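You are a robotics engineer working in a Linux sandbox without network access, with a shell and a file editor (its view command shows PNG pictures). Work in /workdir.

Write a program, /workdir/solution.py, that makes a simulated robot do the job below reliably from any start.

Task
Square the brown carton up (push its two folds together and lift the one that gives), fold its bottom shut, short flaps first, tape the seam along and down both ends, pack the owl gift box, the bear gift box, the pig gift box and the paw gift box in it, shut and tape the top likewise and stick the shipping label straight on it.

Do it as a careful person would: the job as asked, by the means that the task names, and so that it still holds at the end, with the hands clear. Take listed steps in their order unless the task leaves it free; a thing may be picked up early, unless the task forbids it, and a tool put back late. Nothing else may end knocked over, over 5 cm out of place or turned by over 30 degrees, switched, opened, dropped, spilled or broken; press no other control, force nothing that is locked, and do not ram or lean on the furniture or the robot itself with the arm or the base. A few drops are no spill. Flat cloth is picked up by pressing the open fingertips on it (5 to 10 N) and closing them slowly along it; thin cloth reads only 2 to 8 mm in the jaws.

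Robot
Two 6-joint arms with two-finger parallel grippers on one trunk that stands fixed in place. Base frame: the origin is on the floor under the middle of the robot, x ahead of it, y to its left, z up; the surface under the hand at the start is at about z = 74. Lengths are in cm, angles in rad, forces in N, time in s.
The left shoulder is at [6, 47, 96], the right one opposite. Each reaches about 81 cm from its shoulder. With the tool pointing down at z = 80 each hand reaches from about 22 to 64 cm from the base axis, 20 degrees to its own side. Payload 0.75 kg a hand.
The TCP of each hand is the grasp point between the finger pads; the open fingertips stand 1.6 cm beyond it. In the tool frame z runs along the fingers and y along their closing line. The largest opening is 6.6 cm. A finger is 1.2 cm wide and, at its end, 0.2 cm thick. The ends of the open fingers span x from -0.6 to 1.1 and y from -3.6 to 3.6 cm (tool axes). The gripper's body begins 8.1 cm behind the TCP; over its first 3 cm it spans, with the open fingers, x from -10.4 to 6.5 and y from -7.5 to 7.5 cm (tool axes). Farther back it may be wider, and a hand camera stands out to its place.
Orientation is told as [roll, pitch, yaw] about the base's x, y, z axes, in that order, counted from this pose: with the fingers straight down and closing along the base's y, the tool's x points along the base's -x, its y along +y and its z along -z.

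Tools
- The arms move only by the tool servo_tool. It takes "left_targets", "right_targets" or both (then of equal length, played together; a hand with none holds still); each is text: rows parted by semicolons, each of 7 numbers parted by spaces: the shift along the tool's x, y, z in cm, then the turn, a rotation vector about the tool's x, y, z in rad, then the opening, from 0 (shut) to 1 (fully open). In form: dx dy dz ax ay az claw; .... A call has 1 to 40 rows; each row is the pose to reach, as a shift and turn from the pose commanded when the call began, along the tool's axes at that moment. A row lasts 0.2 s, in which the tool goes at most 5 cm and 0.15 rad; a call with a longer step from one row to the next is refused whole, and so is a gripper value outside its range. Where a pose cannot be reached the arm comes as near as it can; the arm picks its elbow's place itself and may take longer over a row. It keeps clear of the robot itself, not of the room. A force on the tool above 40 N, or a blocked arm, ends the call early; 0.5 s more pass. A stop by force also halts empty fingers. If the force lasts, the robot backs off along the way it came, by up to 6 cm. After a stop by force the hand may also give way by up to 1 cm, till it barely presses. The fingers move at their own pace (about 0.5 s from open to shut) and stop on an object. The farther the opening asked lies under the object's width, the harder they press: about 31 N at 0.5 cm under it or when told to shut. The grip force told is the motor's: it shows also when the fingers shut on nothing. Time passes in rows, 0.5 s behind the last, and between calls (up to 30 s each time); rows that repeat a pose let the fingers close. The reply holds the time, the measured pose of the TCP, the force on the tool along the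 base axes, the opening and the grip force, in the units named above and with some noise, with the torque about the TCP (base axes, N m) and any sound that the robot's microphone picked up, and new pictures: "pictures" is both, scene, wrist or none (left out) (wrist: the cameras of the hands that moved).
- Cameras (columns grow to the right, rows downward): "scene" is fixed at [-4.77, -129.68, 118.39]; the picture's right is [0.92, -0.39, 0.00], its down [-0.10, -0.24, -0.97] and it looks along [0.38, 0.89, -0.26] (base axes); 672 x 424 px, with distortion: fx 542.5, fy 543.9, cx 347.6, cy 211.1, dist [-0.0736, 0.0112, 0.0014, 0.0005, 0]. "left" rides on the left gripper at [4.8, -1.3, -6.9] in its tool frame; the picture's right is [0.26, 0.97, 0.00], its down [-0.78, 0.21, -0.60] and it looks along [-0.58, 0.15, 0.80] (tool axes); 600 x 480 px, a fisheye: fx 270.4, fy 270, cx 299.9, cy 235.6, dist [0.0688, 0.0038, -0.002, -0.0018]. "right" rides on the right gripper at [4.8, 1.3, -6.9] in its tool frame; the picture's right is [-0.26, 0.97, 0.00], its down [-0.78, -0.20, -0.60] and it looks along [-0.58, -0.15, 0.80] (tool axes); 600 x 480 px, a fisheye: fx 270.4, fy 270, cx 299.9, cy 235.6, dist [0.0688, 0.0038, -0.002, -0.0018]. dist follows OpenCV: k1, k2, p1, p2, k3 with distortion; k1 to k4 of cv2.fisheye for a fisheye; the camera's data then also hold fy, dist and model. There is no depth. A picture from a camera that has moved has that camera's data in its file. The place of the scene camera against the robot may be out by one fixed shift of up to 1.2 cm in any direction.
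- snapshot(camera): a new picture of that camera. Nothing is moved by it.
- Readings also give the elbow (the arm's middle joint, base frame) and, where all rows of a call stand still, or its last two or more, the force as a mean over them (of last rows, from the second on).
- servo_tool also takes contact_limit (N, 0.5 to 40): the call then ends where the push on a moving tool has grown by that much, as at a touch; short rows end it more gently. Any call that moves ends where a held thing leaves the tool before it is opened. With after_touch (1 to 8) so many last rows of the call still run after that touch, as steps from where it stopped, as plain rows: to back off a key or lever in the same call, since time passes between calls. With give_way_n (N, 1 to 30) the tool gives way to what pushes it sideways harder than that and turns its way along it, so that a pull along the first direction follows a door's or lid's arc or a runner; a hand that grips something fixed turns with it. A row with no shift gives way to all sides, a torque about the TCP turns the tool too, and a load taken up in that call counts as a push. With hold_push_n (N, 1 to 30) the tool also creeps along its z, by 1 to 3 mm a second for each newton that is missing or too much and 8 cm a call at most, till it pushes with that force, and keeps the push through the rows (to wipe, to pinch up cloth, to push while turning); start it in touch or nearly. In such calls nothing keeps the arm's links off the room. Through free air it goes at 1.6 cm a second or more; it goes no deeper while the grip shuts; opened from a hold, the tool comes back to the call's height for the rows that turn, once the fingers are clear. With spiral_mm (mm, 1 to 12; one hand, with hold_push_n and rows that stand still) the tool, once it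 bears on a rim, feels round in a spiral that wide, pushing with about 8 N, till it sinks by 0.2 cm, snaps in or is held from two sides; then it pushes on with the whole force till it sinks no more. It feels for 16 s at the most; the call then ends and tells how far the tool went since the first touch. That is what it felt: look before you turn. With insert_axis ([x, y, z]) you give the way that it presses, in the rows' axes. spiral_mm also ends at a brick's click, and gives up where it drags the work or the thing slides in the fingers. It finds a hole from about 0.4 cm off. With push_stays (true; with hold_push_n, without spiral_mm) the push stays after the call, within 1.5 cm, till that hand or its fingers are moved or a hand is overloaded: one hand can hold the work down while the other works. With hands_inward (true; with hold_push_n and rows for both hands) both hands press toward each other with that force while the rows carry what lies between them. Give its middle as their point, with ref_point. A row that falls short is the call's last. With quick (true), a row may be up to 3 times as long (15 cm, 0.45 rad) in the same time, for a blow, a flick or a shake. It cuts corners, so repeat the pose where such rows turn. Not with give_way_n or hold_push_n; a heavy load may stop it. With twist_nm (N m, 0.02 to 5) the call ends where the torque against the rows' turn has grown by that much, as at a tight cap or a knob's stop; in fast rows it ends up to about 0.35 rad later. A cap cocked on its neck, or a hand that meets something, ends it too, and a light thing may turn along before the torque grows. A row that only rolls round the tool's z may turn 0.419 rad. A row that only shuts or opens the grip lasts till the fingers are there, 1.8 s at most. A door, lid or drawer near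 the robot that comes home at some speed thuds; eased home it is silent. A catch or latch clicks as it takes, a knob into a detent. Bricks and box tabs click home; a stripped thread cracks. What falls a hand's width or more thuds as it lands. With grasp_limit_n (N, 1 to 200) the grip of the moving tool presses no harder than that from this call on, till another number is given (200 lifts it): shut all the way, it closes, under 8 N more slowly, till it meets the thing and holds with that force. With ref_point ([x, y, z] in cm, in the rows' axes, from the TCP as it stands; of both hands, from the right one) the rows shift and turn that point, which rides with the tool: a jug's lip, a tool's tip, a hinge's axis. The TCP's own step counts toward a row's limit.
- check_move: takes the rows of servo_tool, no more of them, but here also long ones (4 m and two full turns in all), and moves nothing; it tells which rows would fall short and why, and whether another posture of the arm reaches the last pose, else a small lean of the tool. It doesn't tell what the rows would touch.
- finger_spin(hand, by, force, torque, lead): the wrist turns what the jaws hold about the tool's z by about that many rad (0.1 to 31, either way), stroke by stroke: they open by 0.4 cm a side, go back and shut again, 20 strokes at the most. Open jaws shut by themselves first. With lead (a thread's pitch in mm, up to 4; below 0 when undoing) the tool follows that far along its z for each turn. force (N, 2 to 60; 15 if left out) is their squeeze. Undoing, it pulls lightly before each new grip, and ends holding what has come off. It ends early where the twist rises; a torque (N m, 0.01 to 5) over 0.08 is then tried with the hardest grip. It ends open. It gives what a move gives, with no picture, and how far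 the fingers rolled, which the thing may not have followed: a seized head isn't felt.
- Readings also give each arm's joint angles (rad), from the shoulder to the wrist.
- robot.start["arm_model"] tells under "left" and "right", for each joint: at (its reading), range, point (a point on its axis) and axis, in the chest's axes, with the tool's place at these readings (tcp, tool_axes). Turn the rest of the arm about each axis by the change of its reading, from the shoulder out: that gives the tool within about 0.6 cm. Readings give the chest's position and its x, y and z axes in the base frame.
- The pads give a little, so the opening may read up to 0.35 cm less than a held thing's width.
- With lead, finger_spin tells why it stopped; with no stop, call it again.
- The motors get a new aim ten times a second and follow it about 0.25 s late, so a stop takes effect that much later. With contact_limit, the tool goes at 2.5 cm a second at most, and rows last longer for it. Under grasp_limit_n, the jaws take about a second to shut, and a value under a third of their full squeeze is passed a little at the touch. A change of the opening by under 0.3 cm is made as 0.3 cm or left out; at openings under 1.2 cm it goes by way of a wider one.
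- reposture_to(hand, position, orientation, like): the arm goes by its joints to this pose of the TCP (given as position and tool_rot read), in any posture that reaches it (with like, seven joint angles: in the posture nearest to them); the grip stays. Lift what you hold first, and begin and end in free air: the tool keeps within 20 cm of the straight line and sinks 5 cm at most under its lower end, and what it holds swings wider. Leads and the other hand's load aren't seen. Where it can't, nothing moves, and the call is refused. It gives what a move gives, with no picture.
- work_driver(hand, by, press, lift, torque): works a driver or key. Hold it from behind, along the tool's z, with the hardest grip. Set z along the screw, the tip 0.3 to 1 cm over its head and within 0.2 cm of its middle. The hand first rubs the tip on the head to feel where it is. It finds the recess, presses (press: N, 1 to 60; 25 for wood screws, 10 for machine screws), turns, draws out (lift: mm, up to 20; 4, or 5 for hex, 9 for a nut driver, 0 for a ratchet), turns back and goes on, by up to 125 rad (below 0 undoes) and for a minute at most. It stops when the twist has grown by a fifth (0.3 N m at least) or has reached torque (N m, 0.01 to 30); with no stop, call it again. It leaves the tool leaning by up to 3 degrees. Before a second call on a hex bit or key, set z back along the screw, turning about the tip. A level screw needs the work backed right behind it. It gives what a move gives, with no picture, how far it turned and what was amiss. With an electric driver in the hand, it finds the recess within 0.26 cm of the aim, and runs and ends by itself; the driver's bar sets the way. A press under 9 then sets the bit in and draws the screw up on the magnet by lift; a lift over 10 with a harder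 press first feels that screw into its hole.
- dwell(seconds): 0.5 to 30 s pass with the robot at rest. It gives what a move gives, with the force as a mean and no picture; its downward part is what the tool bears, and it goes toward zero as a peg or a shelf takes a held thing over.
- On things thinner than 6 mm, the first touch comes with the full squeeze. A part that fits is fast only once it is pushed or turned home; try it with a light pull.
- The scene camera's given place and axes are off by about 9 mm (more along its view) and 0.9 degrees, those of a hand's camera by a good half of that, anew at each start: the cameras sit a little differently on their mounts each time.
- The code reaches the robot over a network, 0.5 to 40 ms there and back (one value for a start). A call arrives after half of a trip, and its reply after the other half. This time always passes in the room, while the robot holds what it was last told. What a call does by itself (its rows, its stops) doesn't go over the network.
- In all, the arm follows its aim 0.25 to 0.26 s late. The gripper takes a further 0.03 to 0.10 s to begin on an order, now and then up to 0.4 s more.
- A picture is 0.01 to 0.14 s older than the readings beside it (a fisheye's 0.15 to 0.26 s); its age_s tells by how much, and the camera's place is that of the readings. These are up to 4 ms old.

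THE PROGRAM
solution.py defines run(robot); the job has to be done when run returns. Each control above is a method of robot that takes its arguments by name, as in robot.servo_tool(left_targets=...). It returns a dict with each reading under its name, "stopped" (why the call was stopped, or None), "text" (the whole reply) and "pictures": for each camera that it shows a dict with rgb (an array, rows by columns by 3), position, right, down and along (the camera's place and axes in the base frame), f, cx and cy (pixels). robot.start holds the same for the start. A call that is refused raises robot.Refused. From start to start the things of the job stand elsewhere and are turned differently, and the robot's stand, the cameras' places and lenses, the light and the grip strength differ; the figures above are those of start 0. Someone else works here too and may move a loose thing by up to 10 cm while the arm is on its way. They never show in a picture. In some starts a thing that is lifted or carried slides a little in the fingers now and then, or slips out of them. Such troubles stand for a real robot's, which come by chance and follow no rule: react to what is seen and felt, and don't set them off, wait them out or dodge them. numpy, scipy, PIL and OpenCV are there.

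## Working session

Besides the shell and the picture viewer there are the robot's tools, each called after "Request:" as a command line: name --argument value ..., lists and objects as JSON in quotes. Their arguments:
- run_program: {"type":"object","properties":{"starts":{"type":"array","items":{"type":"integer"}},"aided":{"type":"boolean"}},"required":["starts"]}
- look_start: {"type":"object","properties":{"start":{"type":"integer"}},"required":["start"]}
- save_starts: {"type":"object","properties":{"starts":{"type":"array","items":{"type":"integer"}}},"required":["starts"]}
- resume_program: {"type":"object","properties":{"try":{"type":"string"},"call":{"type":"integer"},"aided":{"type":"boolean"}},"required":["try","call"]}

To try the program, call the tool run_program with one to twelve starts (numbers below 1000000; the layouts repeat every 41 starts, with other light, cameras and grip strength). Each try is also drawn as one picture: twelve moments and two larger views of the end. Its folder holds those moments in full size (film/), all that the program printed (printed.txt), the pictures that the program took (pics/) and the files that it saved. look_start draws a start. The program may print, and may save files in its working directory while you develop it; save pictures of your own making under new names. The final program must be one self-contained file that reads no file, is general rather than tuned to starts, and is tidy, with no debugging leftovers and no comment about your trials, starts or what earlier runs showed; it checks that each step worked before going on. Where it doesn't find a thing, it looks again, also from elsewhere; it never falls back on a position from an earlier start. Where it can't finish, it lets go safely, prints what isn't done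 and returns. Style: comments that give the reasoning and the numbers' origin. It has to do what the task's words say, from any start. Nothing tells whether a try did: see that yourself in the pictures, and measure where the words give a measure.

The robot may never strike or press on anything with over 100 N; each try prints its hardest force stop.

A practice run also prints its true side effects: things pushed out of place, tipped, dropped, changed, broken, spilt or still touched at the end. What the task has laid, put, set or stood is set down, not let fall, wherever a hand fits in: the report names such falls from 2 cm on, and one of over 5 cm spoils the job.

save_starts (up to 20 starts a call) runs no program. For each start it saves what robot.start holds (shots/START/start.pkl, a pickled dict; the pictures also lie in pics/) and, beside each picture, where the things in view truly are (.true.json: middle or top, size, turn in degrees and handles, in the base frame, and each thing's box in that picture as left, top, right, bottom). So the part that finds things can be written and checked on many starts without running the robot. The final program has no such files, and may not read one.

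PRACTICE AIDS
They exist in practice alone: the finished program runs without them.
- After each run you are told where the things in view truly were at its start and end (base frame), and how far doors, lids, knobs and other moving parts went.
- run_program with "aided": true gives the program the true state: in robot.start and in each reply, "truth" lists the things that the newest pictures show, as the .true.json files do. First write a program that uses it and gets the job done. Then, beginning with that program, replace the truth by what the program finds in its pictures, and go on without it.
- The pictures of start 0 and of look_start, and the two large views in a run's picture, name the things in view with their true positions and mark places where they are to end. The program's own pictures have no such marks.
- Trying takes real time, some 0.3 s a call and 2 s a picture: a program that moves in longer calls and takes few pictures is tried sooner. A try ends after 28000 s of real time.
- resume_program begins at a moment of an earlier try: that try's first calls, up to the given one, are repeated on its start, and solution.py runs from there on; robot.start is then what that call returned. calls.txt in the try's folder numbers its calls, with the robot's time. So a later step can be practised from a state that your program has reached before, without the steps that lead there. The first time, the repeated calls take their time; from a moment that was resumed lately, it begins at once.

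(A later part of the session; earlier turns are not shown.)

```bash
cd /workdir && cat p/70_plans*
```

```text
# ==== Planning the steps ==========================================================================
# Each planner lists the ways in which a step could be done and returns the one with most room.

PAD = at(z=0.5)  # the pads bear 0.5 cm behind the fingertips; a held thing swivels about that point
ALL_ROUND = range(-180, 180, 45)


def plan_look(scene, hand, beside, target, distance, slope, azimuth=None):
    """A pose from which the hand's camera looks down on a point at about this slope. The point is
    put some 20 degrees from the fingers' line, where the open fingers hide nothing."""
    o = options(azimuth=range(-180, 180, 20), slope=slope - vec(0, 10, 20, 30, -10),
                roll=range(-180, 180, 30), off=(8, 20, 32), far=(1, 0.85, 1.2))
    paths = (at(*target) @ rz(o.azimuth) @ ry(o.slope) @ rx(o.roll) @ at(-distance * o.far)
             @ ry(o.off - 90) @ DOWN @ at(*-CAMERA[hand.side]))
    cost = ((o.slope - slope) / 15) ** 2 + ((o.off - 20) / 20) ** 2 + (4 * (o.far - 1)) ** 2
    cost += norm(posture(hand.side, paths)[0] - posture(hand.side, hand.aim)[0]) / 300
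    if azimuth is not None:
        cost += (wrap(o.azimuth - azimuth) / 25) ** 2
    return scene.best(hand.side, paths, 1, scene.blocks(), o, cost, hand.load.bulk, beside, 3.5)


def plan_tour(scene, side, beside, random):
    """Nine poses that look at the things, in postures as unlike each other as can be."""
    marks = np.array([place(block.pose) for block in scene.blocks()])
    o = options(draw=range(1500))
    targets = 0.7 * random.choice(marks, o.draw.shape) + 0.3 * marks.mean(0)
    azimuth, slope, roll, far = random.uniform((-180, 30, -70, 20), (180, 90, 70, 34), o.draw.T.shape + (4,)).T
    paths = (at(*np.moveaxis(targets, -1, 0)) @ rz(azimuth) @ ry(slope) @ rx(roll) @ at(-far) @ ry(-70)
             @ DOWN @ at(*-CAMERA[side]))
    plans = scene.ranked(side, paths, 1, scene.blocks(), o, beside=beside, enough=5, count=90)
    poses = np.array([plan.path[0] for plan in plans if plan.room > 4])
    expect(len(poses) >= 9, f'the {side} hand has no room to look round')
    joints, chosen = posture(side, poses)[0] / (20, 15, 25, 25, 18, 80), [0]
    while len(chosen) < 9:
        chosen.append(norm(joints[:, None] - joints[chosen]).min(1).argmax())
    return poses[sorted(chosen, key=lambda k: -joints[k, 5])]


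# ---- Gift boxes

def plan_take_gift(scene, name, side, carton=None):
    """Across a side that fits the jaws, at the box's middle, so that it hangs in balance; and, if
    it is to go into a carton, with a grip that gets it there."""
    gift = scene.things[name]
    fits = [a for a, half in ((0, gift.half[1]), (90, gift.half[0])) if 2 * half < JAW - 1]
    o = options(azimuth=[a + turn for a in fits for turn in (0, 180)],
                lean=(-25, -12, 0, 10, 20, 28, 36, 45), tilt=(0, -12, 12), along=(0, -1, 1))
    grips = rz(o.azimuth) @ at(o.along) @ pointing(0, o.lean, 0, o.tilt) @ PAD
    cost = ((o.lean - PACKING_LEAN) / 15) ** 2 + (o.tilt / 8) ** 2 + o.along ** 2
    plans = scene.ranked(side, gift.pose @ grips @ at(z=vec(-13, -6, 0)), 1, scene.blocks(name), o, cost,
                         enough=1.2, count=12 if carton else 1)
    if carton:
        plans = [tightened(plan, plan_pack(scene, carton, name, side, inv(gift.pose) @ plan.path[-1]).room)
                 for plan in plans]
    return min(plans, key=lambda plan: plan.cost)


def plan_park_gift(scene, gift, side, grip, needed, packer):
    """To a free place that the other steps don't need, within easy reach of the hand that packs."""
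    radius = norm(gift.half[:2])
    spots = lattice(range(22, 64, 2), range(-50, 44, 2), [TABLE + gift.half[2]])
    there = balls(spots[:, None], radius)
    free = np.column_stack([scene.gaps(there, scene.blocks()).min(1), gap_between(there, needed),
                            scene.inside_edge(spots) - radius + 1])
    reach = norm((spots - SHOULDER[packer])[:, :2])
    costs = ((np.maximum(5 - free, 0) ** 2).sum(1) / 2 + 99 * (free.min(1) < 1)
             + (np.maximum(np.abs(reach - 46) - 8, 0) / 3) ** 2 + norm(spots - place(gift.pose)) / 30)
    o = options(spot=np.argsort(costs)[:300], turn=range(0, 360, 20))
    k = o.spot.astype(int)
    paths = at(spots[k, 0], spots[k, 1], spots[k, 2] + vec(7, 0)) @ rz(o.turn) @ grip
    plans = scene.ranked(side, paths, 1, scene.blocks(), o,
                         costs[k] + np.abs(wrap(o.turn - yaw(gift.pose))) / 200, enough=3, count=20)

    def later(plan):
        parked = scene.without(gift=gift.but(pose=plan.path[-1] @ inv(grip)))
        return plan.cost + plan_take_gift(parked, 'gift', packer).cost

    return min(plans, key=later)


# The order of packing, and for each box how far from the seam it goes and on top of which. The
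# short flaps have to swing far into the carton to stay shut, so the boxes go in two stacks across
# its middle, where those flaps leave 6 cm free.
SLOTS = {'owl': (-3.2, None), 'pig': (5.0, None), 'paw': (4.8, 'pig'), 'bear': (-3.2, 'owl')}
PACKING_LEAN = 28  # lifts the hand's bracket over the rim, and still keeps its camera off the boxes


def slot(name):
    """The box's middle in the carton's frame."""
    y, below = SLOTS[name]
    return vec(0, y, BOARD - WALL + GIFT_SIZES[name][2] / 2 + (GIFT_SIZES[below][2] if below else 0))


def plan_pack(scene, carton, name, side, grip):
    """Down near the middle, out to the slot below the rim but above the other boxes, and down.

    The box may come down a little tilted; it then stands on an edge and settles when let go.
    """
    half, (_, y, z) = vec(*GIFT_SIZES[name]) / 2, slot(name)
    o = options(turn=(90, -90), pitch=(0, -6, 6, -14, 14), tilt=(0, -8, 8))
    attitude = rz(o.turn) @ rx(o.tilt) @ ry(o.pitch)
    heights = z - half[2] + np.abs(attitude[..., 2, :3]) @ half + vec(19, 9, 5.5, 0)
    paths = carton.pose @ at(0, y * vec(0.3, 0.5, 1, 1), heights) @ attitude @ grip
    packed = [Block(carton.pose @ at(*slot(other)) @ rz(90), vec(*GIFT_SIZES[other]) / 2, 1)
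              for other in itertools.takewhile(name.__ne__, SLOTS)]
    blocks = scene.blocks('carton', *SLOTS) + worked_on(carton.blocks(), 0.1) + packed
    return scene.best(side, paths, 0.92, blocks, o, (o.pitch / 10) ** 2 + (o.tilt / 10) ** 2, enough=1.5)


# ---- Squaring up

def plan_drag(scene, flat, goal):
    """Open fingertips, pressed on the middle of the flat carton, slide it over the table."""
    o = options(roll=ALL_ROUND, y=(-9, -12, -15))
    track = blend(flat.pose, goal.pose, vec(0, 0, 0.33, 0.67, 1, 1))
    paths = track @ at(0, o.y, vec(6, 1.2, 1.2, 1.2, 1.2, 6)) @ pointing(o.roll, 0)
    blocks = scene.blocks('carton')
    plan = scene.best(RIGHT, paths, 1, blocks, o, np.abs(o.y + 9) / 3 + np.abs(o.roll) / 400)
    sweep = moved(track, flat.bulk)
    gaps = scene.gaps(sweep, blocks)[:, len(FIXED) + 2:]
    spare = (gaps - np.minimum(gaps[0], 1.5)).min(initial=0)
    return tightened(plan, 2 + 2 * spare)._replace(swept=np.concatenate([plan.swept, sweep], 1))


def on_arc(angle):
    """Where the right fold is, in the flat carton's frame, when the short walls have risen so."""
    return at(0, -LENGTH - 2 * WIDTH * cos(angle), BOARD + 2 * WIDTH * sin(angle))


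OVERBEND = 133  # creases spring back by some 45 degrees, and the walls' go no further than 135


def plan_square(scene, flat):
    """The ends of shut fingers against the two folds, leaning so that nothing else touches them.
    A flat pad would bear on both layers and hold them shut."""
    o = options(x=(0, -2.5, 2.5), lean=(35, 40, 46), swing=(0, -20, 20, -40, 40), roll=(90, -90))
    cost = (o.x / 3) ** 2 + (o.swing / 30) ** 2
    blocks = scene.blocks('carton')
    wall = Block(flat.pose @ at(0, LENGTH) @ rx(5) @ at(z=WIDTH), vec(DEPTH, 0.2, WIDTH), 5)
    paths = (flat.pose @ at(o.x, LENGTH + vec(2.2, 2.2, 0.3, 5, 12), vec(8, 0, 0, 6, 17))
             @ pointing(o.swing - 90, o.lean, o.roll))
    left = scene.best(LEFT, paths, 0, blocks + [wall], o, cost + ((o.lean - 42) / 15) ** 2)
    way = np.concatenate([at(0, -LENGTH - 2 * WIDTH - 2.2, vec(8, 0)),
                          on_arc(vec(2, 30, 60, 90, 110, OVERBEND))])
    paths = flat.pose @ at(o.x) @ way @ pointing(o.swing + 90, o.lean, o.roll)
    right = scene.best(RIGHT, paths, 0, blocks, o,
                       cost + ((o.lean - 35) / 15) ** 2 + ((o.x - left.choice.x) / 3) ** 2)
    # Overbent, the left wall leans far out, and the carton may have slid 2 cm that way.
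    leaning = flat.pose @ at(0, LENGTH + 2) @ rx(90 - OVERBEND) @ at(z=WIDTH)
    sweep = moved(leaning, filling((DEPTH, 0.2, WIDTH), 0.8))
    return tightened(left, scene.gaps(sweep, blocks).min()), right


def lying(flat):
    """The carton as it lies once squared, with its frame at the rim of the bottom flaps."""
    return Carton(flat.pose @ at(-WALL / 2, 0, WIDTH + BOARD) @ rz(-90) @ rx(90))


def plan_stand(scene, tube, goal):
    """The upper bottom flap is pinched close to its crease, where it hardly bends. The carton is
    tipped onto its top flaps and turned, just clear of the table."""
    o = options(roll=(0, 180), lean=(0, -10, 10, -20, 20), short=(0.8, 2.2), turn=(0, 180), lift=(3, 9))
    grip = at(0, WIDTH + BOARD / 2, o.short) @ pointing(0, o.lean, o.roll)
    slanted = at(0, WIDTH + BOARD / 2, o.short) @ pointing(0, o.lean, o.roll, -10)  # clears the bench
    middle = tube.pose @ at(z=-WALL / 2)
    share, tipped = vec(0, 0.05, 0.15, 0.4, 0.7, 1, 1), vec(90, 60, 30, 0, 0, 0, 0)
    x, y, _ = (place(middle) + np.outer(share, place(goal.pose) - place(middle))).T
    z = TABLE + (WIDTH + BOARD) * sin(tipped) + DEPTH * cos(tipped) + o.lift * vec(1, 1, 1, 1, 1, 1, 0)
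    track = (at(x, y, z) @ rz(yaw(middle) + share * wrap(yaw(goal.pose) + o.turn - yaw(middle)))
             @ rx(tipped) @ at(z=WALL / 2))
    paths = chain(tube.pose @ at(0, vec(0.5, 0), vec(11, 0)) @ slanted, track @ grip, at(z=9.5) @ track[:, -1:] @ grip)
    cost = (o.lean / 15) ** 2 + o.short / 2 + o.lift / 20
    blocks = scene.blocks('carton')
    frames = chain(np.tile(tube.pose, (1, 2, 1, 1)), track, track[:, -1:])
    sweeps = moved(track, tube.bulk)
    cost = cost[:, 0] + np.maximum(2 - scene.gaps(sweeps, blocks).min((1, 2)), 0) ** 2
    flap = Block(frames @ tube.parts[3].pose @ at(z=-1.5), tube.parts[3].half, 9)
    return scene.best(RIGHT, paths, 0.9, blocks + [flap], o, cost)


# ---- Flaps

def plan_bend(scene, carton, pair, angle):
    """Both hands at once push opposite flaps round their creases, so that the light carton stays
    where it is. The fingertips go nearer to the crease as the flap turns in, not to run off it."""
    inward = angle > 0
    flaps = carton.flaps[list(pair)]
    first = min(flaps.min(), 60) - 25 if inward else flaps.max() + 28
    angles = np.r_[first, np.linspace(first, angle, 9)]
    radii = np.interp(np.abs(angles), (45, 90, 130), (6.3, 5.3, 4.8))
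    heights = np.r_[max(FLAP * cos(flaps).max() + 3, 7), (radii * cos(angles))[1:]]
    # Past 90 degrees a finger that leans more would bear on the rim.
    lean = 10 if not inward else 42 if angle <= 90 else 0
    o = options(lean=lean + vec(0, -12, 8), tilt=(0, -15, 15, -28, 28, -40, 40), roll=ALL_ROUND, y=(0, -2, 2))
    cost = ((o.lean - lean) / 15) ** 2 + (o.tilt / 35) ** 2 + (o.roll % 90) / 200 + (o.y / 2) ** 2
    way = at(radii * sin(angles), o.y, heights) @ pointing(0, o.lean, o.roll, o.tilt)
    panels = [block for i, block in enumerate(carton.blocks()) if i not in pair]
    blocks = scene.blocks('carton') + worked_on(panels, 3)
    creases = carton.pose @ carton.creases[list(pair)]
    if norm(place(creases[0]) - SHOULDER[LEFT]) - norm(place(creases[0]) - SHOULDER[RIGHT]) > \
            norm(place(creases[1]) - SHOULDER[LEFT]) - norm(place(creases[1]) - SHOULDER[RIGHT]):
        creases = creases[::-1]
    return best_pair(*(scene.ranked(side, crease @ way, 0, blocks, o, cost, enough=1.5, count=50)
                       for side, crease in zip(SIDES, creases)))


def plan_slide(scene, carton, goal):
    """One flap is pinched down to its crease, and the carton is led over the table by it."""
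    standing = [i for i in range(4) if abs(carton.flaps[i]) < 55]
    expect(standing, 'no flap stands up to lead the carton by')
    o = options(flap=standing, roll=(90, -90), tilt=(0, -15, 15), short=(0.8, 2.5))
    flap = o.flap.astype(int)
    share = vec(0, 0, 0.25, 0.5, 0.75, 1, 1)
    track = (at(*np.outer(place(goal.pose) - place(carton.pose), share)) @ carton.pose
             @ rz(share * wrap(yaw(goal.pose) - yaw(carton.pose), 180)))
    creases = track @ carton.creases[flap] @ ry(carton.flaps[flap])
    paths = creases @ at(z=o.short + vec(10, 0, 0, 0, 0, 0, 10)) @ pointing(0, 0, o.roll, o.tilt)
    cost = (o.tilt / 20) ** 2 + o.short / 2 + (carton.flaps[flap] / 40) ** 2
    edge = Block(creases @ at(z=FLAP / 2 - 1.5), vec(0.2, WIDTH, FLAP / 2), 9)
    return scene.best(RIGHT, paths, 0.6, scene.blocks('carton') + [edge], o, cost)


# ---- Taping

# The nose-heavy gun may swivel in the fingers until its handle rests against the palm, at about
# 50 degrees. So the hand takes it leaning almost that much.
GUN_HANG = 43


def gun_grip(hang):
    """The hand in the gun's frame: at the front of the handle, which is nearest to its balance,
    and with the camera toward the nose, so that the handle has room to swivel up."""
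    return at(4.85) @ pointing(0, hang, 180) @ PAD


def gun_at(x, z, tilt, y=0.0):
    """The gun in the carton's frame, with its roller at x, y, z and its handle `tilt` ahead."""
    return at(x, y, z) @ ry(90 + tilt) @ rx(-90) @ at(*-Gun.ROLLER)


def plan_take_gun(scene, gun):
    """The wrist's end stop may be in the way; a grip a little askew just turns the gun."""
    o = options(askew=(0, -4, 4, -8, 8, -12, 12), hang=GUN_HANG - vec(0, 7, 14))
    paths = gun.pose @ at(4.85, 0, vec(13, 5, 0)) @ rz(o.askew) @ at(-4.85) @ gun_grip(o.hang)
    scene = scene.without('gun')
    scene.bare = np.maximum(scene.bare, 3)  # there is no other grip, whatever lies near
    return scene.best(RIGHT, paths, 0.8, scene.blocks(), o,
                      (o.askew / 10) ** 2 + ((o.hang - GUN_HANG) / 12) ** 2, enough=1)


# The roller's way: x, z, the gun's tilt, and the push along x and z. The roller's radius is 1.25,
# and the gun gives by 0.5 in the fingers. Tape sticks under about 4 N and takes as much to unwind.
# The roller goes wide of both corners, because it would catch in the step between the flaps and
# the wall; the tape is drawn taut over them.
ON_WALL, ON_TOP, TAPE_DOWN = LENGTH + BOARD + 0.75, BOARD / 2 + 0.75, -5.0
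TAPE_START = vec((-16, -1, -40, 0, 0), (-ON_WALL - 2, TAPE_DOWN, -40, 0, 0),
                 (-ON_WALL - 0.5, TAPE_DOWN, -40, 1, 0), (-ON_WALL, TAPE_DOWN, -40, 5.5, 0))
TAPE_UP = vec((-ON_WALL, -3, -40, 5.5, 4), (-ON_WALL, 0.2, -40, 5.5, 5), (-12.3, 1.4, -35, 3, 5),
              (-11.7, 1.9, -28, 2, 3), (-10.8, 1.4, -15, 2, -3), (-10.5, ON_TOP, -8, 1, -12),
              (-3, ON_TOP, 0, 2, -13))
TAPE_ON = vec((5, ON_TOP, 15, 2, -13), (10, ON_TOP, 35, 2, -12), (12, ON_TOP, 40, 1, -9),
              (13, 1.4, 45, 0, -4), (14.3, 0.9, 62, 0, 0), (14.3, -1.7, 62, 0, 0),
              (ON_WALL, -1.7, 62, -5.5, 0), (ON_WALL, TAPE_DOWN, 62, -5.5, -1))
TAPE_CUT = vec(*[(ON_WALL, TAPE_DOWN, tilt, -4, 0) for tilt in (48, 40, 32, 24)])
TAPE_OFF = vec((17, TAPE_DOWN, 35, 0, 0), (16, 8, 10, 0, 0))


def plan_hold(scene, carton):
    """The left hand's two holds: open, with a finger on each long flap and its camera looking
    along the seam; and, once the tape holds the flaps, shut and beside the gun's way."""
    shut = carton.with_flaps(range(4), 90)
    blocks = scene.blocks('carton', 'gun') + worked_on(shut.blocks(), 5)
    o = options(azimuth=(150, 160, 170, 180), lean=(28, 35, 42, 48))
    paths = carton.pose @ at(6, 0, vec(10, 0.3)) @ pointing(o.azimuth, o.lean)
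    both = scene.best(LEFT, paths, 1, blocks, o, ((o.azimuth - 170) / 25) ** 2 + ((o.lean - 35) / 15) ** 2)
    o = options(azimuth=(95, 110, 125, 140), lean=(40, 47), x=(1, 3))
    paths = carton.pose @ at(o.x, -5.8, vec(5, 0.4)) @ pointing(o.azimuth, o.lean)
    return both, scene.best(LEFT, paths, 0, blocks, o, ((o.azimuth - 110) / 25) ** 2 + o.x / 5 - o.lean / 50 + 1)


def plan_tape(scene, carton, grip, holds):
    halves = np.vstack([TAPE_START, TAPE_UP]), np.vstack([TAPE_ON, TAPE_CUT, TAPE_OFF])
    path = carton.pose @ gun_at(*np.vstack(halves).T[:3]) @ grip
    beside = np.repeat([hold.swept[-1] for hold in holds], [len(half) for half in halves], 0)
    return scene.best(RIGHT, path[None], 0.3, scene.blocks('carton', 'gun'), options(only=[0]),
                      load=moved(inv(grip), Gun.bulk), beside=beside, enough=1.5)


# ---- Turning over

NUDGE = 1.5


def plan_nudge(scene, carton):
    """Low against the middle of one end, to slide the carton along its seam."""
    o = options(lean=(62, 50, 40))
    paths = (carton.pose @ at(vec(-3, -2, NUDGE, -2, -2) - LENGTH - BOARD, 0, vec(14, 6, 6, 6, 14) - carton.height)
             @ pointing(0, o.lean))
    return scene.best(RIGHT, paths, 0.45, scene.blocks('carton'), o, (62 - o.lean) / 20)


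def plan_steady(scene, carton):
    """The left fingertips on the taped end, to pin the carton while the right ones push in."""
    o = options(azimuth=range(140, 260, 20), lean=(10, 20, 30, 40), x=(1, 3))
    paths = carton.pose @ at(o.x, 5.5, vec(8, 0.4)) @ pointing(o.azimuth, o.lean)
    return scene.best(LEFT, paths, 0, scene.blocks('carton'), o, (o.lean / 40) ** 2 + o.x / 5)


def plan_turn_over(scene, carton, goal):
    """A shut carton offers only one grip: the side edge of a long flap at its open end. One finger
    nudges the short flap in to get behind it. The carton is rolled over about the seam with that
    flap passing over the top. The hand then points upward, which the table doesn't allow, so the
    carton is set on its far edge and laid down while the flap swivels in the fingers."""
    o = options(pitch=(28, 34), level=(2, 8), high=(20, 23), late=(0, 1), flap=(1, -1))
    half = carton.height / 2
    start = carton.pose @ at(z=-half)

    def grip(pitch, out=0.0):
        return (at(1.8 - LENGTH - out, o.flap * (WIDTH + BOARD / 2), 3.7 - half)
                @ pointing(0, 90 - pitch) @ PAD)

    tilts = (o.pitch + o.level) * vec(1, 0.75, 0.5, 0.25, 0)
    landing = (goal.pose @ at(LENGTH + 0.2, 0, -goal.height) @ ry(tilts)
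               @ at(-LENGTH - 0.2, 0, half + BOARD / 2) @ rx(180))
    rolled = np.linspace(0, 1, 9)
    share = np.where(o.late, rolled ** 2, rolled)
    first, last = place(start) + 8 * Z, place(landing[:, :1]) + 4 * Z
    x, y, z = np.moveaxis(first + share[..., None] * (last - first), -1, 0)
    z = z + (TABLE + o.high - z) * sin(180 * rolled)
    track = (at(x, y, z) @ rz(yaw(start) + share * wrap(yaw(goal.pose) - yaw(start)))
             @ ry(tilts[:, :1] * np.maximum(2 * rolled - 1, 0)) @ rx(180 * o.flap * rolled))
    paths = chain(start @ at(z=vec(10, 0, 0)) @ grip(o.pitch, vec(5, 4, 0)), track @ grip(o.pitch),
                  landing @ grip(tilts - o.level),
                  at(z=vec(0, 10)) @ landing[:, -1:] @ grip(-o.level, 5))
    blocks = scene.blocks('carton')
    gaps = scene.gaps(moved(track, balls(carton.bulk[:, :3] + half * Z, 2.5)), blocks, bare=-1)
    cost = (o.pitch - 28) / 10 + (o.high - 20) / 20 + o.level / 20 + (o.flap < 0)
    cost = cost[:, 0] + np.maximum(2.5 - gaps.min((1, 2)), 0) ** 2
    return scene.best(RIGHT, paths, 0.5, blocks, o, cost)


# ---- The label

LABEL_BITE = 1.6  # of the 2.4 cm that overhang the feeder


def plan_take_label(scene, feeder):
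    """By the faces of its free end, with the hand as level as its bulk allows; then back and up."""
    o = options(roll=(90, -90), askew=(0, -10, 10, -20, 20, -30, 30), lean=(70, 62))
    paths = (feeder.pose @ at(LABEL_BITE) @ rz(o.askew)
             @ at(vec(-6, -3.5, 0, -2, -5, -6), 0, vec(5, -0.2, -0.2, 0.2, 2, 14))
             @ pointing(0, o.lean, o.roll))
    return scene.best(LEFT, paths, 0.5, scene.blocks('feeder'), o,
                      (o.askew / 15) ** 2 + (70 - o.lean) / 8)


def plan_stick_label(scene, carton, taken):
    """On one half of the top, along the seam, as the leaflet shows. The far end hangs lower and
    sticks first. The right fingertips then pin the label, since its glue clings to the left ones,
    and pat it down all over."""
    blocks = scene.blocks('carton') + worked_on(carton.with_flaps(range(4), 90).blocks(), 9)
    o = options(half=(3.8, -3.8))
    paths = (carton.pose @ at(Label.HALF[0] - LABEL_BITE, o.half) @ rz(180 + taken.askew)
             @ at(vec(-0.5, 0, 0, -3, -5, -8), 0, vec(7, 3, 0.8, 0.8, 1.5, 7))
             @ pointing(0, np.minimum(taken.lean, vec(70, 68, 65, 65, 65, 65)), taken.roll))
    left = scene.best(LEFT, paths, 0.2, blocks, o)
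    middle = carton.pose @ at(0, left.choice.half, 0.4)
    o = options(azimuth=range(-90, 91, 30), lean=(10, 25), roll=(0, 180))
    paths = middle @ at(0.5, 0, vec(6, 0)) @ pointing(o.azimuth, o.lean, o.roll)
    return left, scene.best(RIGHT, paths, 0, blocks, o, o.lean / 50, beside=left.swept[2], enough=1.5)


# ---- Where each step is done

SHORT_FOLD, LONG_FOLD = 145, 90  # a crease that is held for 20 s keeps 0.6 of its bend
SPLAY, SPLAYED = {SHORT: -45, LONG: -85}, (-15, -15, -40, -40)


def cheapest(candidates, planner):
    """Of (cost, value) pairs, the value for which the planner's plans add least, with these."""
    lowest, choice = np.inf, None
    for cost, value in sorted(candidates, key=lambda candidate: candidate[0]):
        plans, more = [], iter(planner(value))
        while cost < lowest - 0.3:
            plan = next(more, None)
            if plan is None:
                lowest, choice = cost, (value, plans)
            else:
                plans.append(plan)
                cost += plan.cost
    expect(choice, 'there is no room for the carton on the table')
    return choice


def carton_spots(scene, carton, xs, ys, azimuths, inside):
    """Places where the carton stands clear, with its middle at least `inside` the table's edge."""
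    for x, y, azimuth in lattice(xs, ys, azimuths):
        spot = carton.standing(x, y, azimuth)
        room = scene.gaps(moved(spot.pose, spot.bulk), scene.blocks('carton')).min()
        margin = scene.inside_edge(place(spot.pose)) - inside
        if room > 1 and margin > 0:
            yield max(4 - room, 0) ** 2 / 3 + max(4 - margin, 0) ** 2 / 8, spot


def taping_plans(scene, carton):
    holds = plan_hold(scene, carton)
    yield from holds
    for hang in (GUN_HANG - 8, GUN_HANG + 10):
        yield plan_tape(scene, carton, gun_grip(hang), holds)


def closing_plans(scene, carton):
    yield from taping_plans(scene, carton)
    yield from plan_bend(scene, carton.with_flaps(SHORT, 90), LONG, LONG_FOLD)
    yield from plan_bend(scene, carton, SHORT, SHORT_FOLD)


def upright_at(carton, flaps):
    return Carton(None, flaps, floored=True).standing(*place(carton.pose)[:2], yaw(carton.pose))


def choose_taping_spot(scene):
    """The gun gets round both ends only if the seam runs from the far right to the near left."""
    def plans(carton):
        yield from taping_plans(scene, upright_at(carton, SPLAYED))
        shut = carton.with_flaps(range(4), 90)
        x, y, _ = place(carton.pose)
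        yield plan_turn_over(scene, shut, upright_at(carton, SPLAYED).standing(x, y + 6, 105))
        yield plan_steady(scene, shut)
        yield from closing_plans(scene, carton)

    spots = carton_spots(scene, Carton(None), range(32, 49, 2), range(-26, -3, 2), (127, 135, 143, 151), 7.5)
    return cheapest([(cost + (norm(place(spot.pose) - SHOULDER[RIGHT]) / 4 - 11.7) ** 2 / 4, spot)
                     for cost, spot in spots], plans)


def packing_plans(scene, carton, side):
    for name in ('paw', 'pig', 'owl', 'bear'):
        yield plan_pack(scene, carton, name, side, pointing(0, PACKING_LEAN) @ PAD)


def choose_packing_spot(scene, taping, side=LEFT):
    """Near enough to the left arm, and where the right one can set the carton down and fetch it."""
    def plans(carton):
        yield from packing_plans(scene, carton, side)
        yield plan_turn_over(scene, taping.with_flaps(range(4), 90), carton)
        yield plan_slide(scene, carton, upright_at(taping, SPLAYED))
        for pair in (LONG, SHORT):
            yield from plan_bend(scene, carton.with_flaps(pair, 0), pair, SPLAY[pair])

    return cheapest(carton_spots(scene, upright_at(taping, SPLAYED), range(28, 47, 2), range(-18, 13, 2),
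                                 (85, 95, 105, 115, 125, 135), 5.5), plans)


def choose_squaring_spot(scene, flat, taping):
    """Where the carton lies, or else the nearest place with room for both hands at its folds."""
    def plans(spot):
        yield from plan_square(scene, spot)
        yield plan_stand(scene, lying(Flat(spot.pose @ at(0, 2))), taping)
        if spot is not flat:
            yield plan_drag(scene, flat, spot)

    spots = [(0, flat)]
    for x, y, turn in lattice(range(-15, 7, 3), range(-12, 19, 3), (0, -12, 12, -24, 24)):
        middle = at(x, y) @ flat.pose @ Flat.MIDDLE @ rz(turn)
        ends = apply(middle, [(0, -LENGTH - WIDTH - 3, 0), (0, LENGTH + WIDTH + 3, 0)])
        if scene.inside_edge(ends).min() > 7:
            spots.append((6 + np.hypot(x, y) / 8 + abs(turn) / 15, Flat(middle @ inv(Flat.MIDDLE))))
    return cheapest(spots, plans)
```

```bash
cd /workdir && cat p/30_things* && cat d2.py | head -120
```

```text
# ==== The things ==================================================================================
# Their measures were taken from the things themselves.

TABLE = 74.0

# A block is a solid cuboid. Balls whose depth is under `bare` may touch it.
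Block = namedtuple('Block', 'pose half bare', defaults=[-1.0])


def gap_to_block(bulk, block):
    out = np.abs(apply(inv(block.pose), bulk[..., :3])) - block.half
    deepest = np.maximum(np.maximum(out[..., 0], out[..., 1]), out[..., 2])
    gaps = norm(np.maximum(out, 0)) + np.minimum(deepest, 0) - bulk[..., 3]
    return np.where(bulk[..., 4] < block.bare, 99, gaps).min(-1)


def worked_on(blocks, bare):
    return [block._replace(bare=bare) for block in blocks]


def filling(half, radius):
    """Balls that line a cuboid from within, its corners included."""
    inner = np.maximum(np.asarray(half) - 0.6 * radius, 0)
    grid = lattice(*(np.linspace(-h, h, int(np.ceil(h / radius / 1.3)) + 1) for h in inner))
    return balls(grid[np.isclose(np.abs(grid), inner).any(1)], radius)


def dashed(corners, step):
    """A closed line through the corners, cut into dashes [n, 2, 3] of about that length."""
    points = np.vstack([np.linspace(a, b, int(norm(b - a) / step + 0.6) or 1, endpoint=False)
                        for a, b in zip(corners, np.roll(corners, -1, 0))])
    return np.stack([points, np.roll(points, -1, 0)], 1)


def rectangle(pose, x, y, step=0.8):
    return dashed(apply(pose, [(x, y, 0), (-x, y, 0), (-x, -y, 0), (x, -y, 0)]), step)


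def circle(centre, radius):
    return dashed(centre + place(rz(np.arange(0, 360, 12)) @ at(radius)), np.inf)


def faces_of(block, step):
    """The rims of a block's six faces."""
    turns = [rx(0), rx(180), rx(90), rx(-90), ry(90), ry(-90)]
    sizes = [np.abs(block.half @ turn[:3, :3]) for turn in turns]
    return [rectangle(block.pose @ turn @ at(z=z), x, y, step) for turn, (x, y, z) in zip(turns, sizes)]


def outline_of(*rims):
    """The dashes of these rims; of two that lie on each other, only one."""
    dashes = np.concatenate(rims)
    middles = dashes.mean(1)
    return dashes[~np.tril(norm(middles[:, None] - middles) < 0.15, -1).any(1)]


class Thing:
    """Something with a pose. Its blocks (`parts`), the edges that can be seen on it (`outline`) and
    the blocks that bear its colour (`painted`) are given in its own frame."""
    parts = ()
    painted = property(lambda self: self.parts)
    PERIOD = 180  # turned by so much, it looks the same
    CLEAR = 0.8  # about this share of its outline shows as edges in a picture

    def __init__(self, pose):
        self.pose = pose

    @property
    def middle(self):
        return place(self.pose @ np.mean([part.pose for part in self.painted], 0))

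    def but(self, **changes):
        twin = object.__new__(type(self))
        vars(twin).update(vars(self), **changes)
        return twin

    def blocks(self):
        return [part._replace(pose=self.pose @ part.pose) for part in self.parts]

    def varied(self, change, frame):
        """The thing shifted and turned by six numbers, in the given frame."""
        return self.but(pose=frame @ from_steps(change[:6]) @ inv(frame) @ self.pose)


GIFT_SIZES = {'owl': (9.2, 5.4, 4.2), 'bear': (7.0, 5.0, 3.2),
              'pig': (5.2, 5.2, 3.4), 'paw': (5.2, 5.2, 2.8)}


class Gift(Thing):
    """A gift box. Its frame is at its middle, with z up."""

    def __init__(self, pose, size):
        super().__init__(pose)
        self.half = vec(*size) / 2
        self.parts = [Block(at(), self.half)]
        self.bulk = filling(self.half, 0.9)
        x, y, z = self.half
        self.outline = outline_of(*faces_of(self.parts[0], 0.7), rectangle(at(z=z), 0.88 * x, 0.88 * y))


class Label(Thing):
    """The label. Its frame is at the middle of the end that overhangs the feeder, with x along it."""
    HALF = vec(5.7, 3.8, 0.05)
    parts, outline = [Block(at(HALF[0]), HALF)], rectangle(at(HALF[0]), *HALF[:2])
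    bulk = moved(at(HALF[0]), filling(HALF, 1.0))


class Feeder(Thing):
    """The feeder with the label on it, in the label's frame."""
    HEIGHT, PERIOD = 7.5, 360
    parts = [Block(at(8.7, 0, -3.8), vec(5.4, 5.9, 3.7)), *Label.parts]
    painted, outline = Label.parts, outline_of(Label.outline, *faces_of(parts[0], 1.0))


class Gun(Thing):
    """The tape gun. Its frame is at the middle of the handle, with x toward the nose and z along
    the roll's axis, which is upright while it lies on the table."""
    HEIGHT, WEIGHT, PERIOD, CLEAR = 2.9, 4.0, 360, 0.7
    BALANCE, HUB, ROLLER = vec(11, 1.5, 0), vec(12.7, 2.47, 0), vec(23.45, -3.3, 0)
    parts = [Block(at(0.28), vec(6.15, 1.0, 1.45)), Block(at(21, -1), vec(4.0, 3.6, 2.7)),
             Block(at(*HUB), vec(5.1, 2.7, 2.6)), Block(at(*HUB), vec(2.7, 5.1, 2.6))]
    painted = [parts[0], Block(at(*HUB + 2.7 * Z), vec(2.8, 2.8, 0))]
    outline = outline_of(*faces_of(parts[0], 1.0), circle(HUB + 2.7 * Z, 3.55),
                         circle(HUB + 2.4 * Z, 5.3), circle(HUB - 2.4 * Z, 5.3))
    bulk = np.vstack([balls(lattice((-4.5, -1, 2.5), [0], [0]), 1.9),
                      balls(HUB + place(rz(np.arange(0, 360, 60)) @ at(3)), 3.0),
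                      balls([(19.5, -1, 0), (22.5, -2.3, 0), (22.5, 0.5, 0)], 2.7)])


# The carton: half its inner length and width, its walls' height from crease to crease, the length
# of a flap, and the board's thickness.
LENGTH, WIDTH, WALL, FLAP, BOARD = 11.0, 8.0, 10.1, 8.0, 0.35
DEPTH = WALL / 2 + FLAP  # from the middle of a wall to the end of its flap
SHORT, LONG = (0, 1), (2, 3)  # the flaps at +x and -x, and at -y and +y


class Flat(Thing):
    """The carton as it comes. Its frame is on the table under the middle of its lower long wall,
    with x toward the top flaps and y toward the left fold."""
    MIDDLE, HALF = at(0, -WIDTH, 0.6), vec(DEPTH, LENGTH + WIDTH, 0.6)
    parts = [Block(MIDDLE, HALF)]
    bulk = moved(MIDDLE, filling(HALF, 1.0))
    outline = rectangle(MIDDLE @ rx(-1) @ at(z=0.2), *HALF[:2])  # the right fold stands a little higher


class Carton(Thing):
    """The squared carton. Its frame is in the middle of the rim that is worked on, level with the
    long flaps' creases, with x along the seam and z out of the carton.

    `flaps` are the angles of that rim's flaps, 0 when straight and 90 when shut. `floored` says
    that the other end is shut, `skew` by how much the walls are out of square.
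    """
    HALVES = WIDTH, WIDTH, LENGTH, LENGTH

    def __init__(self, pose, flaps=(0, 0, 0, 0), floored=False, skew=0.0):
        super().__init__(pose)
        self.flaps, self.floored, self.skew = vec(*flaps), floored, skew

    @property
    def height(self):
        return WALL + (BOARD / 2 if self.floored else FLAP)

    def standing(self, x, y, azimuth):
        return self.but(pose=at(x, y, TABLE + self.height) @ rz(azimuth))

    def with_flaps(self, pair, angle):
        flaps = self.flaps.copy()
        flaps[list(pair)] = angle
        return self.but(flaps=flaps)

    @property
    def creases(self):
        """A frame at the middle of each flap's crease: x points inward, z out of the carton.
        The short flaps are creased one board lower, so that the long ones can lie on them."""
        ends = rz(vec(180, 0)) @ at(-LENGTH) @ rz(self.skew) @ at(-BOARD / 2, 0, -BOARD)
        sides = rz(vec(90, -90) + self.skew) @ at(-WIDTH) @ rz(-self.skew) @ at(-BOARD / 2)
        return np.concatenate([ends, sides])

    @property
    def parts(self):
        """The four flaps, then the four walls."""
        creases, down = self.creases, self.height / 2
        flaps, walls = creases @ ry(self.flaps) @ at(z=FLAP / 2), creases @ at(z=-down)
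        return ([Block(p, vec(BOARD / 2, h, FLAP / 2)) for p, h in zip(flaps, self.HALVES)]
                + [Block(p, vec(BOARD / 2, h, down)) for p, h in zip(walls, self.HALVES)])

    def panels(self, step):
        """The rims of the flaps, which are cut 0.25 cm narrow, and of the walls."""
        rims = []
        for crease, angle, half, low in zip(self.creases, self.flaps, self.HALVES, (BOARD, BOARD, 0, 0)):
            down = self.height / 2 - low
            rims += [rectangle(crease @ ry(angle) @ at(z=FLAP / 2) @ ry(-90), FLAP / 2, half - 0.25, step),
                     rectangle(crease @ at(z=-down) @ ry(-90), down, half + BOARD / 2, step)]
        return rims

    @property
    def outline(self):
        return np.concatenate(self.panels(1.0))

    def varied(self, change, frame):
        return super().varied(change, frame).but(skew=self.skew + change[6], flaps=self.flaps + change[7:])

    @property
    def bulk(self):
        top = FLAP * max(0, cos(self.flaps).max())
        half = vec(LENGTH + BOARD, WIDTH + BOARD, (top + self.height) / 2)
        return moved(at(z=top - half[2]), filling(half, 2.5))


# ==== The room that is left =======================================================================

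# The robot's own bench, the arms' feet and the post behind them.
FIXED = [Block(at(-2.5, 0, 80.3), vec(20.5, 60, 3)), Block(at(-22, 3, 125), vec(5, 9, 45)),
         Block(at(5, 47, 88), vec(9, 9, 5)), Block(at(5, -47, 88), vec(9, 9, 5))]
TABLE_TOP = Block(at(50, 0, TABLE - 50), vec(200, 200, 50))
MAP_X, MAP_Y = np.arange(10, 95, 0.5), np.arange(-95, 70, 0.5)

# One way of doing a step: the hand and its waypoints, the least clearance on the way, how much is
# wrong with it in all, the balls that it sweeps, and the values of the options that it took.
Plan = namedtuple('Plan', 'side path room cost swept choice')


def least_room(plans):
    return min(plan.room for plan in plans)


class Scene:
    """What is known of the table: the job's things, its near edge, and where else it is bare."""

    def __init__(self):
        self.things = {}
        self.edge = vec(0, 17)  # x = edge[0] * y + edge[1]
        # Distance from the nearest foreign thing. Until the table has been seen it is taken to
        # be covered with them, about 20 cm high.
        self.bare = np.full((len(MAP_X), len(MAP_Y)), -9.0)

    def blocks(self, *left_out):
        return [block for name, thing in self.things.items() if name not in left_out
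                for block in thing.blocks()]

    def without(self, *names, **added):
        scene = Scene()
        scene.edge, scene.bare = self.edge, self.bare
        scene.things = {name: thing for name, thing in self.things.items() if name not in names} | added
        return scene

    def inside_edge(self, points):
        return points[..., 0] - np.polyval(self.edge, points[..., 1])

    def gap_to_foreign(self, bulk):
        """Of foreign things only the ground is known. They are taken to rise from it at 2 in 1,
        which is steeper than the leaflet that leans behind the work."""
        i = np.clip((bulk[..., 0] - MAP_X[0]) * 2, 0, len(MAP_X) - 1).astype(int)
        j = np.clip((bulk[..., 1] - MAP_Y[0]) * 2, 0, len(MAP_Y) - 1).astype(int)
        rise = np.maximum(bulk[..., 2] - TABLE - 2, 0)
        return (0.9 * self.bare[i, j] + 0.45 * rise - bulk[..., 3]).min(-1)

    def gaps(self, bulk, blocks, bare=3.0):
        """Clearances of a set of balls, one for each obstacle, along the last axis."""
        blocks = [TABLE_TOP._replace(bare=bare), *FIXED, *blocks]
        gaps = [self.gap_to_foreign(bulk), *(gap_to_block(bulk, block) for block in blocks)]
        return np.stack(np.broadcast_arrays(*gaps), -1)

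    def ranked(self, side, paths, claw, blocks, choices, cost=0.0, load=NOTHING, beside=NOTHING,
               enough=2.0, count=1):
        """The best few of the paths. Each clearance under `enough` adds to an option's cost.

        `beside` are the other arm's balls. Options are looked at in the order of what their
        joints alone cost, until none that is left can be better.
        """
        joints, span = posture(side, paths)
        jumps = np.abs(np.diff(joints, axis=1)).max((1, 2), initial=0) > 120
        slack = np.where(jumps, -9, joint_room(joints, span).min(1))
        floor = np.ravel(cost) + np.maximum(enough - slack, 0) ** 2
        order, plans = np.argsort(floor), []
        for first in range(0, len(order), 24):
            batch = order[first:first + 24]
            if len(plans) == count and floor[batch[0]] >= plans[-1].cost - 0.3:
                break
            bulk = arm_bulk(side, joints[batch], claw, load)
            these = [b._replace(pose=b.pose[batch]) if b.pose.ndim == 4 else b for b in blocks]
            gaps = np.column_stack([self.gaps(bulk, these).min(1),
                                    gap_to_itself(bulk, load).min(1),
                                    gap_between(bulk, beside).min(1)])
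            costs = floor[batch] + (np.maximum(enough - gaps, 0) ** 2).sum(1)
            plans += [Plan(side, paths[i], min(slack[i], gaps[k].min()), costs[k], bulk[k],
                           SimpleNamespace(**{name: v[i, 0] for name, v in vars(choices).items()}))
                      for k, i in enumerate(batch)]
            plans = sorted(plans, key=lambda plan: plan.cost)[:count]
        return plans

    def best(self, *args, **kwargs):
        return self.ranked(*args, **kwargs)[0]


def tightened(plan, room, enough=2.0):
    """The plan with one more clearance taken into account."""
    return plan._replace(room=min(plan.room, room), cost=plan.cost + max(enough - room, 0) ** 2)


def best_pair(lefts, rights):
    """Of two hands' plans, played together, the pair that goes best. Each arm may be 1 cm from
    where it is read, so they keep 1 cm more from each other than from things."""
    lowest, best = np.inf, None
    for left, right in sorted(itertools.product(lefts, rights), key=lambda pair: pair[0].cost + pair[1].cost):
        if left.cost + right.cost < lowest - 0.2:
            right = tightened(right, gap_between(left.swept, right.swept).min() - 1)
            if left.cost + right.cost < lowest:
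                lowest, best = left.cost + right.cost, (left, right)
    return best


import pickle, glob, json, sys, os, time
from PIL import Image
for _f in sorted(glob.glob('/workdir/p/[1-8]*.py')): exec(compile(open(_f).read(), _f, 'exec'))
np.set_printoptions(suppress=True, linewidth=200, precision=2)
def rdir(n=None):
    return sorted(glob.glob('/workdir/runs/*'))[-1] if n is None else glob.glob('/workdir/runs/%03d_*' % int(n))[0]
def picture(f):
    d = json.load(open(f[:-4] + '.json')); d['rgb'] = np.array(Image.open(f).convert('RGB')); return d
def load(f): return View(f[:-4].split('_')[-1], picture(f))
def shot(n):
    T = {}
    for f in glob.glob(f'/workdir/shots/{n}/pics/*.true.json'):
        for t in json.load(open(f))['things']: T[t['name']] = t
    return pickle.load(open(f'/workdir/shots/{n}/start.pkl', 'rb')), T
def sheet(ims, cols=3, w=600, names=None, out='/workdir/tmp/a.png'):
    o = []
    for k, im in enumerate(ims):
        name = str(names[k]) if names else ''
        if isinstance(im, str):
            name = name or os.path.basename(im)[:-4]
            f = im; im = np.array(Image.open(im).convert('RGB'))
            if f.endswith('left.png') or f.endswith('right.png'): im = im[::-1, ::-1]
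        if im.ndim == 2: im = np.dstack([np.uint8(np.clip(im * 255., 0, 255))] * 3)
        im = cv2.resize(np.ascontiguousarray(im), (w, int(im.shape[0] * w / im.shape[1])), interpolation=cv2.INTER_AREA if w < im.shape[1] else cv2.INTER_CUBIC)
        cv2.putText(im, name, (4, 14), 0, 0.45, (255, 255, 0), 1, cv2.LINE_AA)
        o.append(im)
    rows = [o[i:i + cols] for i in range(0, len(o), cols)]
    hs = [max(i.shape[0] for i in r) for r in rows]
    W = np.zeros((sum(hs), w * min(cols, len(o)), 3), np.uint8); y = 0
    for r, h in zip(rows, hs):
        for k, im in enumerate(r): W[y:y + im.shape[0], k * w:(k + 1) * w] = im
        y += h
    Image.fromarray(W).save(out)
exec(open('/workdir/truth.py').read())
def start_views(S):
    arms = np.vstack([Hand(s, S).bulk() for s in SIDES])
    return [View(c, S['pictures'][c], arms) for c in ('left', 'right', 'scene')]
def start_scene(n):
    f = f'/workdir/tmp/scene{n}.pkl'
    S, T = shot(n); sc = Scene()
    for k in (*GIFT_SIZES, 'feeder', 'flat'): sc.things[k.replace('flat', 'carton')] = true_thing(T, k)
    if os.path.exists(f):
        G, sc.edge, sc.bare = pickle.load(open(f, 'rb')); sc.things['gun'] = Gun(G); return S, sc
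    V = start_views(S); v = V[2]
    # register the scene camera by the true boxes' pixels, then find the gun by its red parts
    red = np.float32((v.colour[..., 0] > .65) & (v.colour[..., 1] > -.35))
    o = options(x=np.arange(20, 62, .7), y=np.arange(-80, -32, .7), a=np.arange(-30, 46, 3))
    P = np.vstack([lattice(np.linspace(-5.7, 6, 9), (-.9, .9), (-1.3, 1.5)), Gun.HUB + place(rz(np.arange(0, 360, 15)) @ at(3.3, 0, 2.8))])
    G = (at(o.x, o.y, 76.9) @ rz(o.a))[:, 0]
    s = np.concatenate([v.sample(cv2.GaussianBlur(red, (0, 0), 1.5), v.project(apply(g, P))).mean(1) for g in np.array_split(G, 8)])
    sc.things['gun'] = Gun(G[s.argmax()])
    map_table(sc, V)
    pickle.dump((G[s.argmax()], sc.edge, sc.bare), open(f, 'wb'))
    return S, sc
def draw(sc, extra=(), dots=None, k=2):
    im = np.dstack([np.where(sc.bare > 0, 255, 170)] * 3).astype(np.uint8)
    im[MAP_X[:, None] < np.polyval(sc.edge, MAP_Y)] = (200, 220, 255)
    im = cv2.resize(im[::-1, ::-1].copy(), None, fx=k / 2, fy=k / 2, interpolation=cv2.INTER_NEAREST)
    px = lambda P: np.int32(np.c_[(MAP_Y[-1] - P[:, 1]), (MAP_X[-1] - P[:, 0])] * k)
    if dots is not None:
        for p in px(dots): cv2.circle(im, tuple(map(int, p)), 0, (255, 120, 255))
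    for col, bl in [((0, 0, 0), sc.blocks())] + [(c, t.blocks()) for c, t in zip([(255, 0, 0), (0, 160, 0), (0, 0, 255), (200, 120, 0)], extra)]:
        for b in bl: cv2.polylines(im, [cv2.convexHull(px(apply(b.pose, lattice(*[(-h, h) for h in b.half]))))], True, col, 1)
    return im
def overlay(v, pose, dashes, blocks=(), col=(0, 255, 0), k=1, im=None):
    im = cv2.resize(v.rgb, None, fx=k, fy=k, interpolation=cv2.INTER_CUBIC) if im is None else im
    d = dashes[~hidden(place(pose), dashes.mean(1), blocks)]
    for a, b in (v.project(d, pose) + .5) * k - .5:
        cv2.line(im, tuple(np.int32(16 * a).tolist()), tuple(np.int32(16 * (a + .5 * (b - a))).tolist()), col, 1, cv2.LINE_AA, 4)
    return im
def pmap(f, xs):
    from multiprocessing import Pool
    with Pool(2) as p: return p.map(f, xs)
def old_log(r):
    """yields (n, reply, truth so far) of an experiment run"""
    T = {}
    for e in pickle.load(open(rdir(r) + '/log.pkl', 'rb')):
        t = e['reply'].get('truth') or []
        now = {x['name']: x for x in (t['things'] if isinstance(t, dict) else t)}
        T = {**T, **now}
        yield e['n'], e['reply'], T
def bare_bulk(reply): return np.vstack([Hand(s, reply).bulk() for s in SIDES])
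import zlib
def log_of(r):
    d = rdir(r); L = pickle.load(open(d + '/log.pkl', 'rb'))
    if not os.path.exists(d + '/crc.pkl'):
        pickle.dump({zlib.crc32(np.array(Image.open(f).convert('RGB')).tobytes()): f for f in glob.glob(d + '/pics/*.png')}, open(d + '/crc.pkl', 'wb'))
    F = pickle.load(open(d + '/crc.pkl', 'rb'))
    for s in L['shots']: s['file'] = F.get(s['crc'])
    return L
def eyes_of(n):
    S, T = shot(n); rig = Rig(SimpleNamespace(start=S), Scene()); return Eyes(rig), T
def err(th, tr):
    if tr is None: return vec(0, 0, 0)
    per = 90 if isinstance(th, Gift) and th.half[0] == th.half[1] else th.PERIOD
    return vec(*(place(th.pose) - place(tr.pose))[:2], wrap(yaw(th.pose) - yaw(tr.pose), per))
SHAPES = {'carton': Flat(at(z=TABLE)), 'gun': Gun(at(z=TABLE + Gun.HEIGHT)), 'feeder': Feeder(at(z=TABLE + Feeder.HEIGHT)), **{name: Gift(at(z=TABLE + size[2] / 2), size) for name, size in GIFT_SIZES.items()}}
def show(v, *things, k=1, mask=None):
    im = cv2.resize(v.rgb if mask is None else np.uint8(v.rgb * (1 - .6 * mask[..., None]) + .6 * mask[..., None] * (255, 0, 255)), None, fx=k, fy=k, interpolation=cv2.INTER_CUBIC)
    for t, c in zip(things, [(0, 255, 0), (255, 0, 0), (0, 160, 255)] + [(255, 255, 0)] * 9):
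        if t is not None: overlay(v, v.pose, apply(t.pose, t.outline), t.blocks(), c, k, im)
    return im
def thaw(x):
    if not isinstance(x, tuple): return x
    if x[0] == 'Gift': return Gift(x[1]['pose'], 2 * x[1]['half'])
    t = object.__new__(globals()[x[0]]); vars(t).update(x[1]); return t
def job_at(r, k):
    L = log_of(r); S = L['states'][k]; n = int(rdir(r).split('start')[-1]) % 41
    job = Job(SimpleNamespace(start=shot(min(n, 39))[0])); job.things.update({k: thaw(v) for k, v in S['things'].items()}); job.scene.edge, job.scene.bare = S['map']; job.eyes.mounts, job.eyes.casts = S['eyes']
    for k, v in S['job'].items(): setattr(job, k, thaw(v))
    for s, h in job.rig.hands.items(): vars(h).update(S['hands'][s])
    return job, L
def surveyed(r):
    """Eyes of a run just before calibration"""
    L = log_of(r); C = L['states']['cal']; F = pickle.load(open(rdir(r) + '/crc.pkl', 'rb'))
    E = object.__new__(Eyes); E.scene = Scene(); E.rig = Rig(SimpleNamespace(start=shot(0)[0]), E.scene); E.mounts = dict.fromkeys(MOUNT, np.zeros(6)); E.views = []
    for c, crc, reading, arms in C['views']:
        v = View(c, picture(F[crc]), arms); v.given, v.reading = v.pose, reading; E.views.append(v)
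    E.scene.things.update({k: thaw(v) for k, v in C['things'].items()}); E.casts = C.get('casts') or L['states'][1]['eyes'][1]
    return E, C['T']
```

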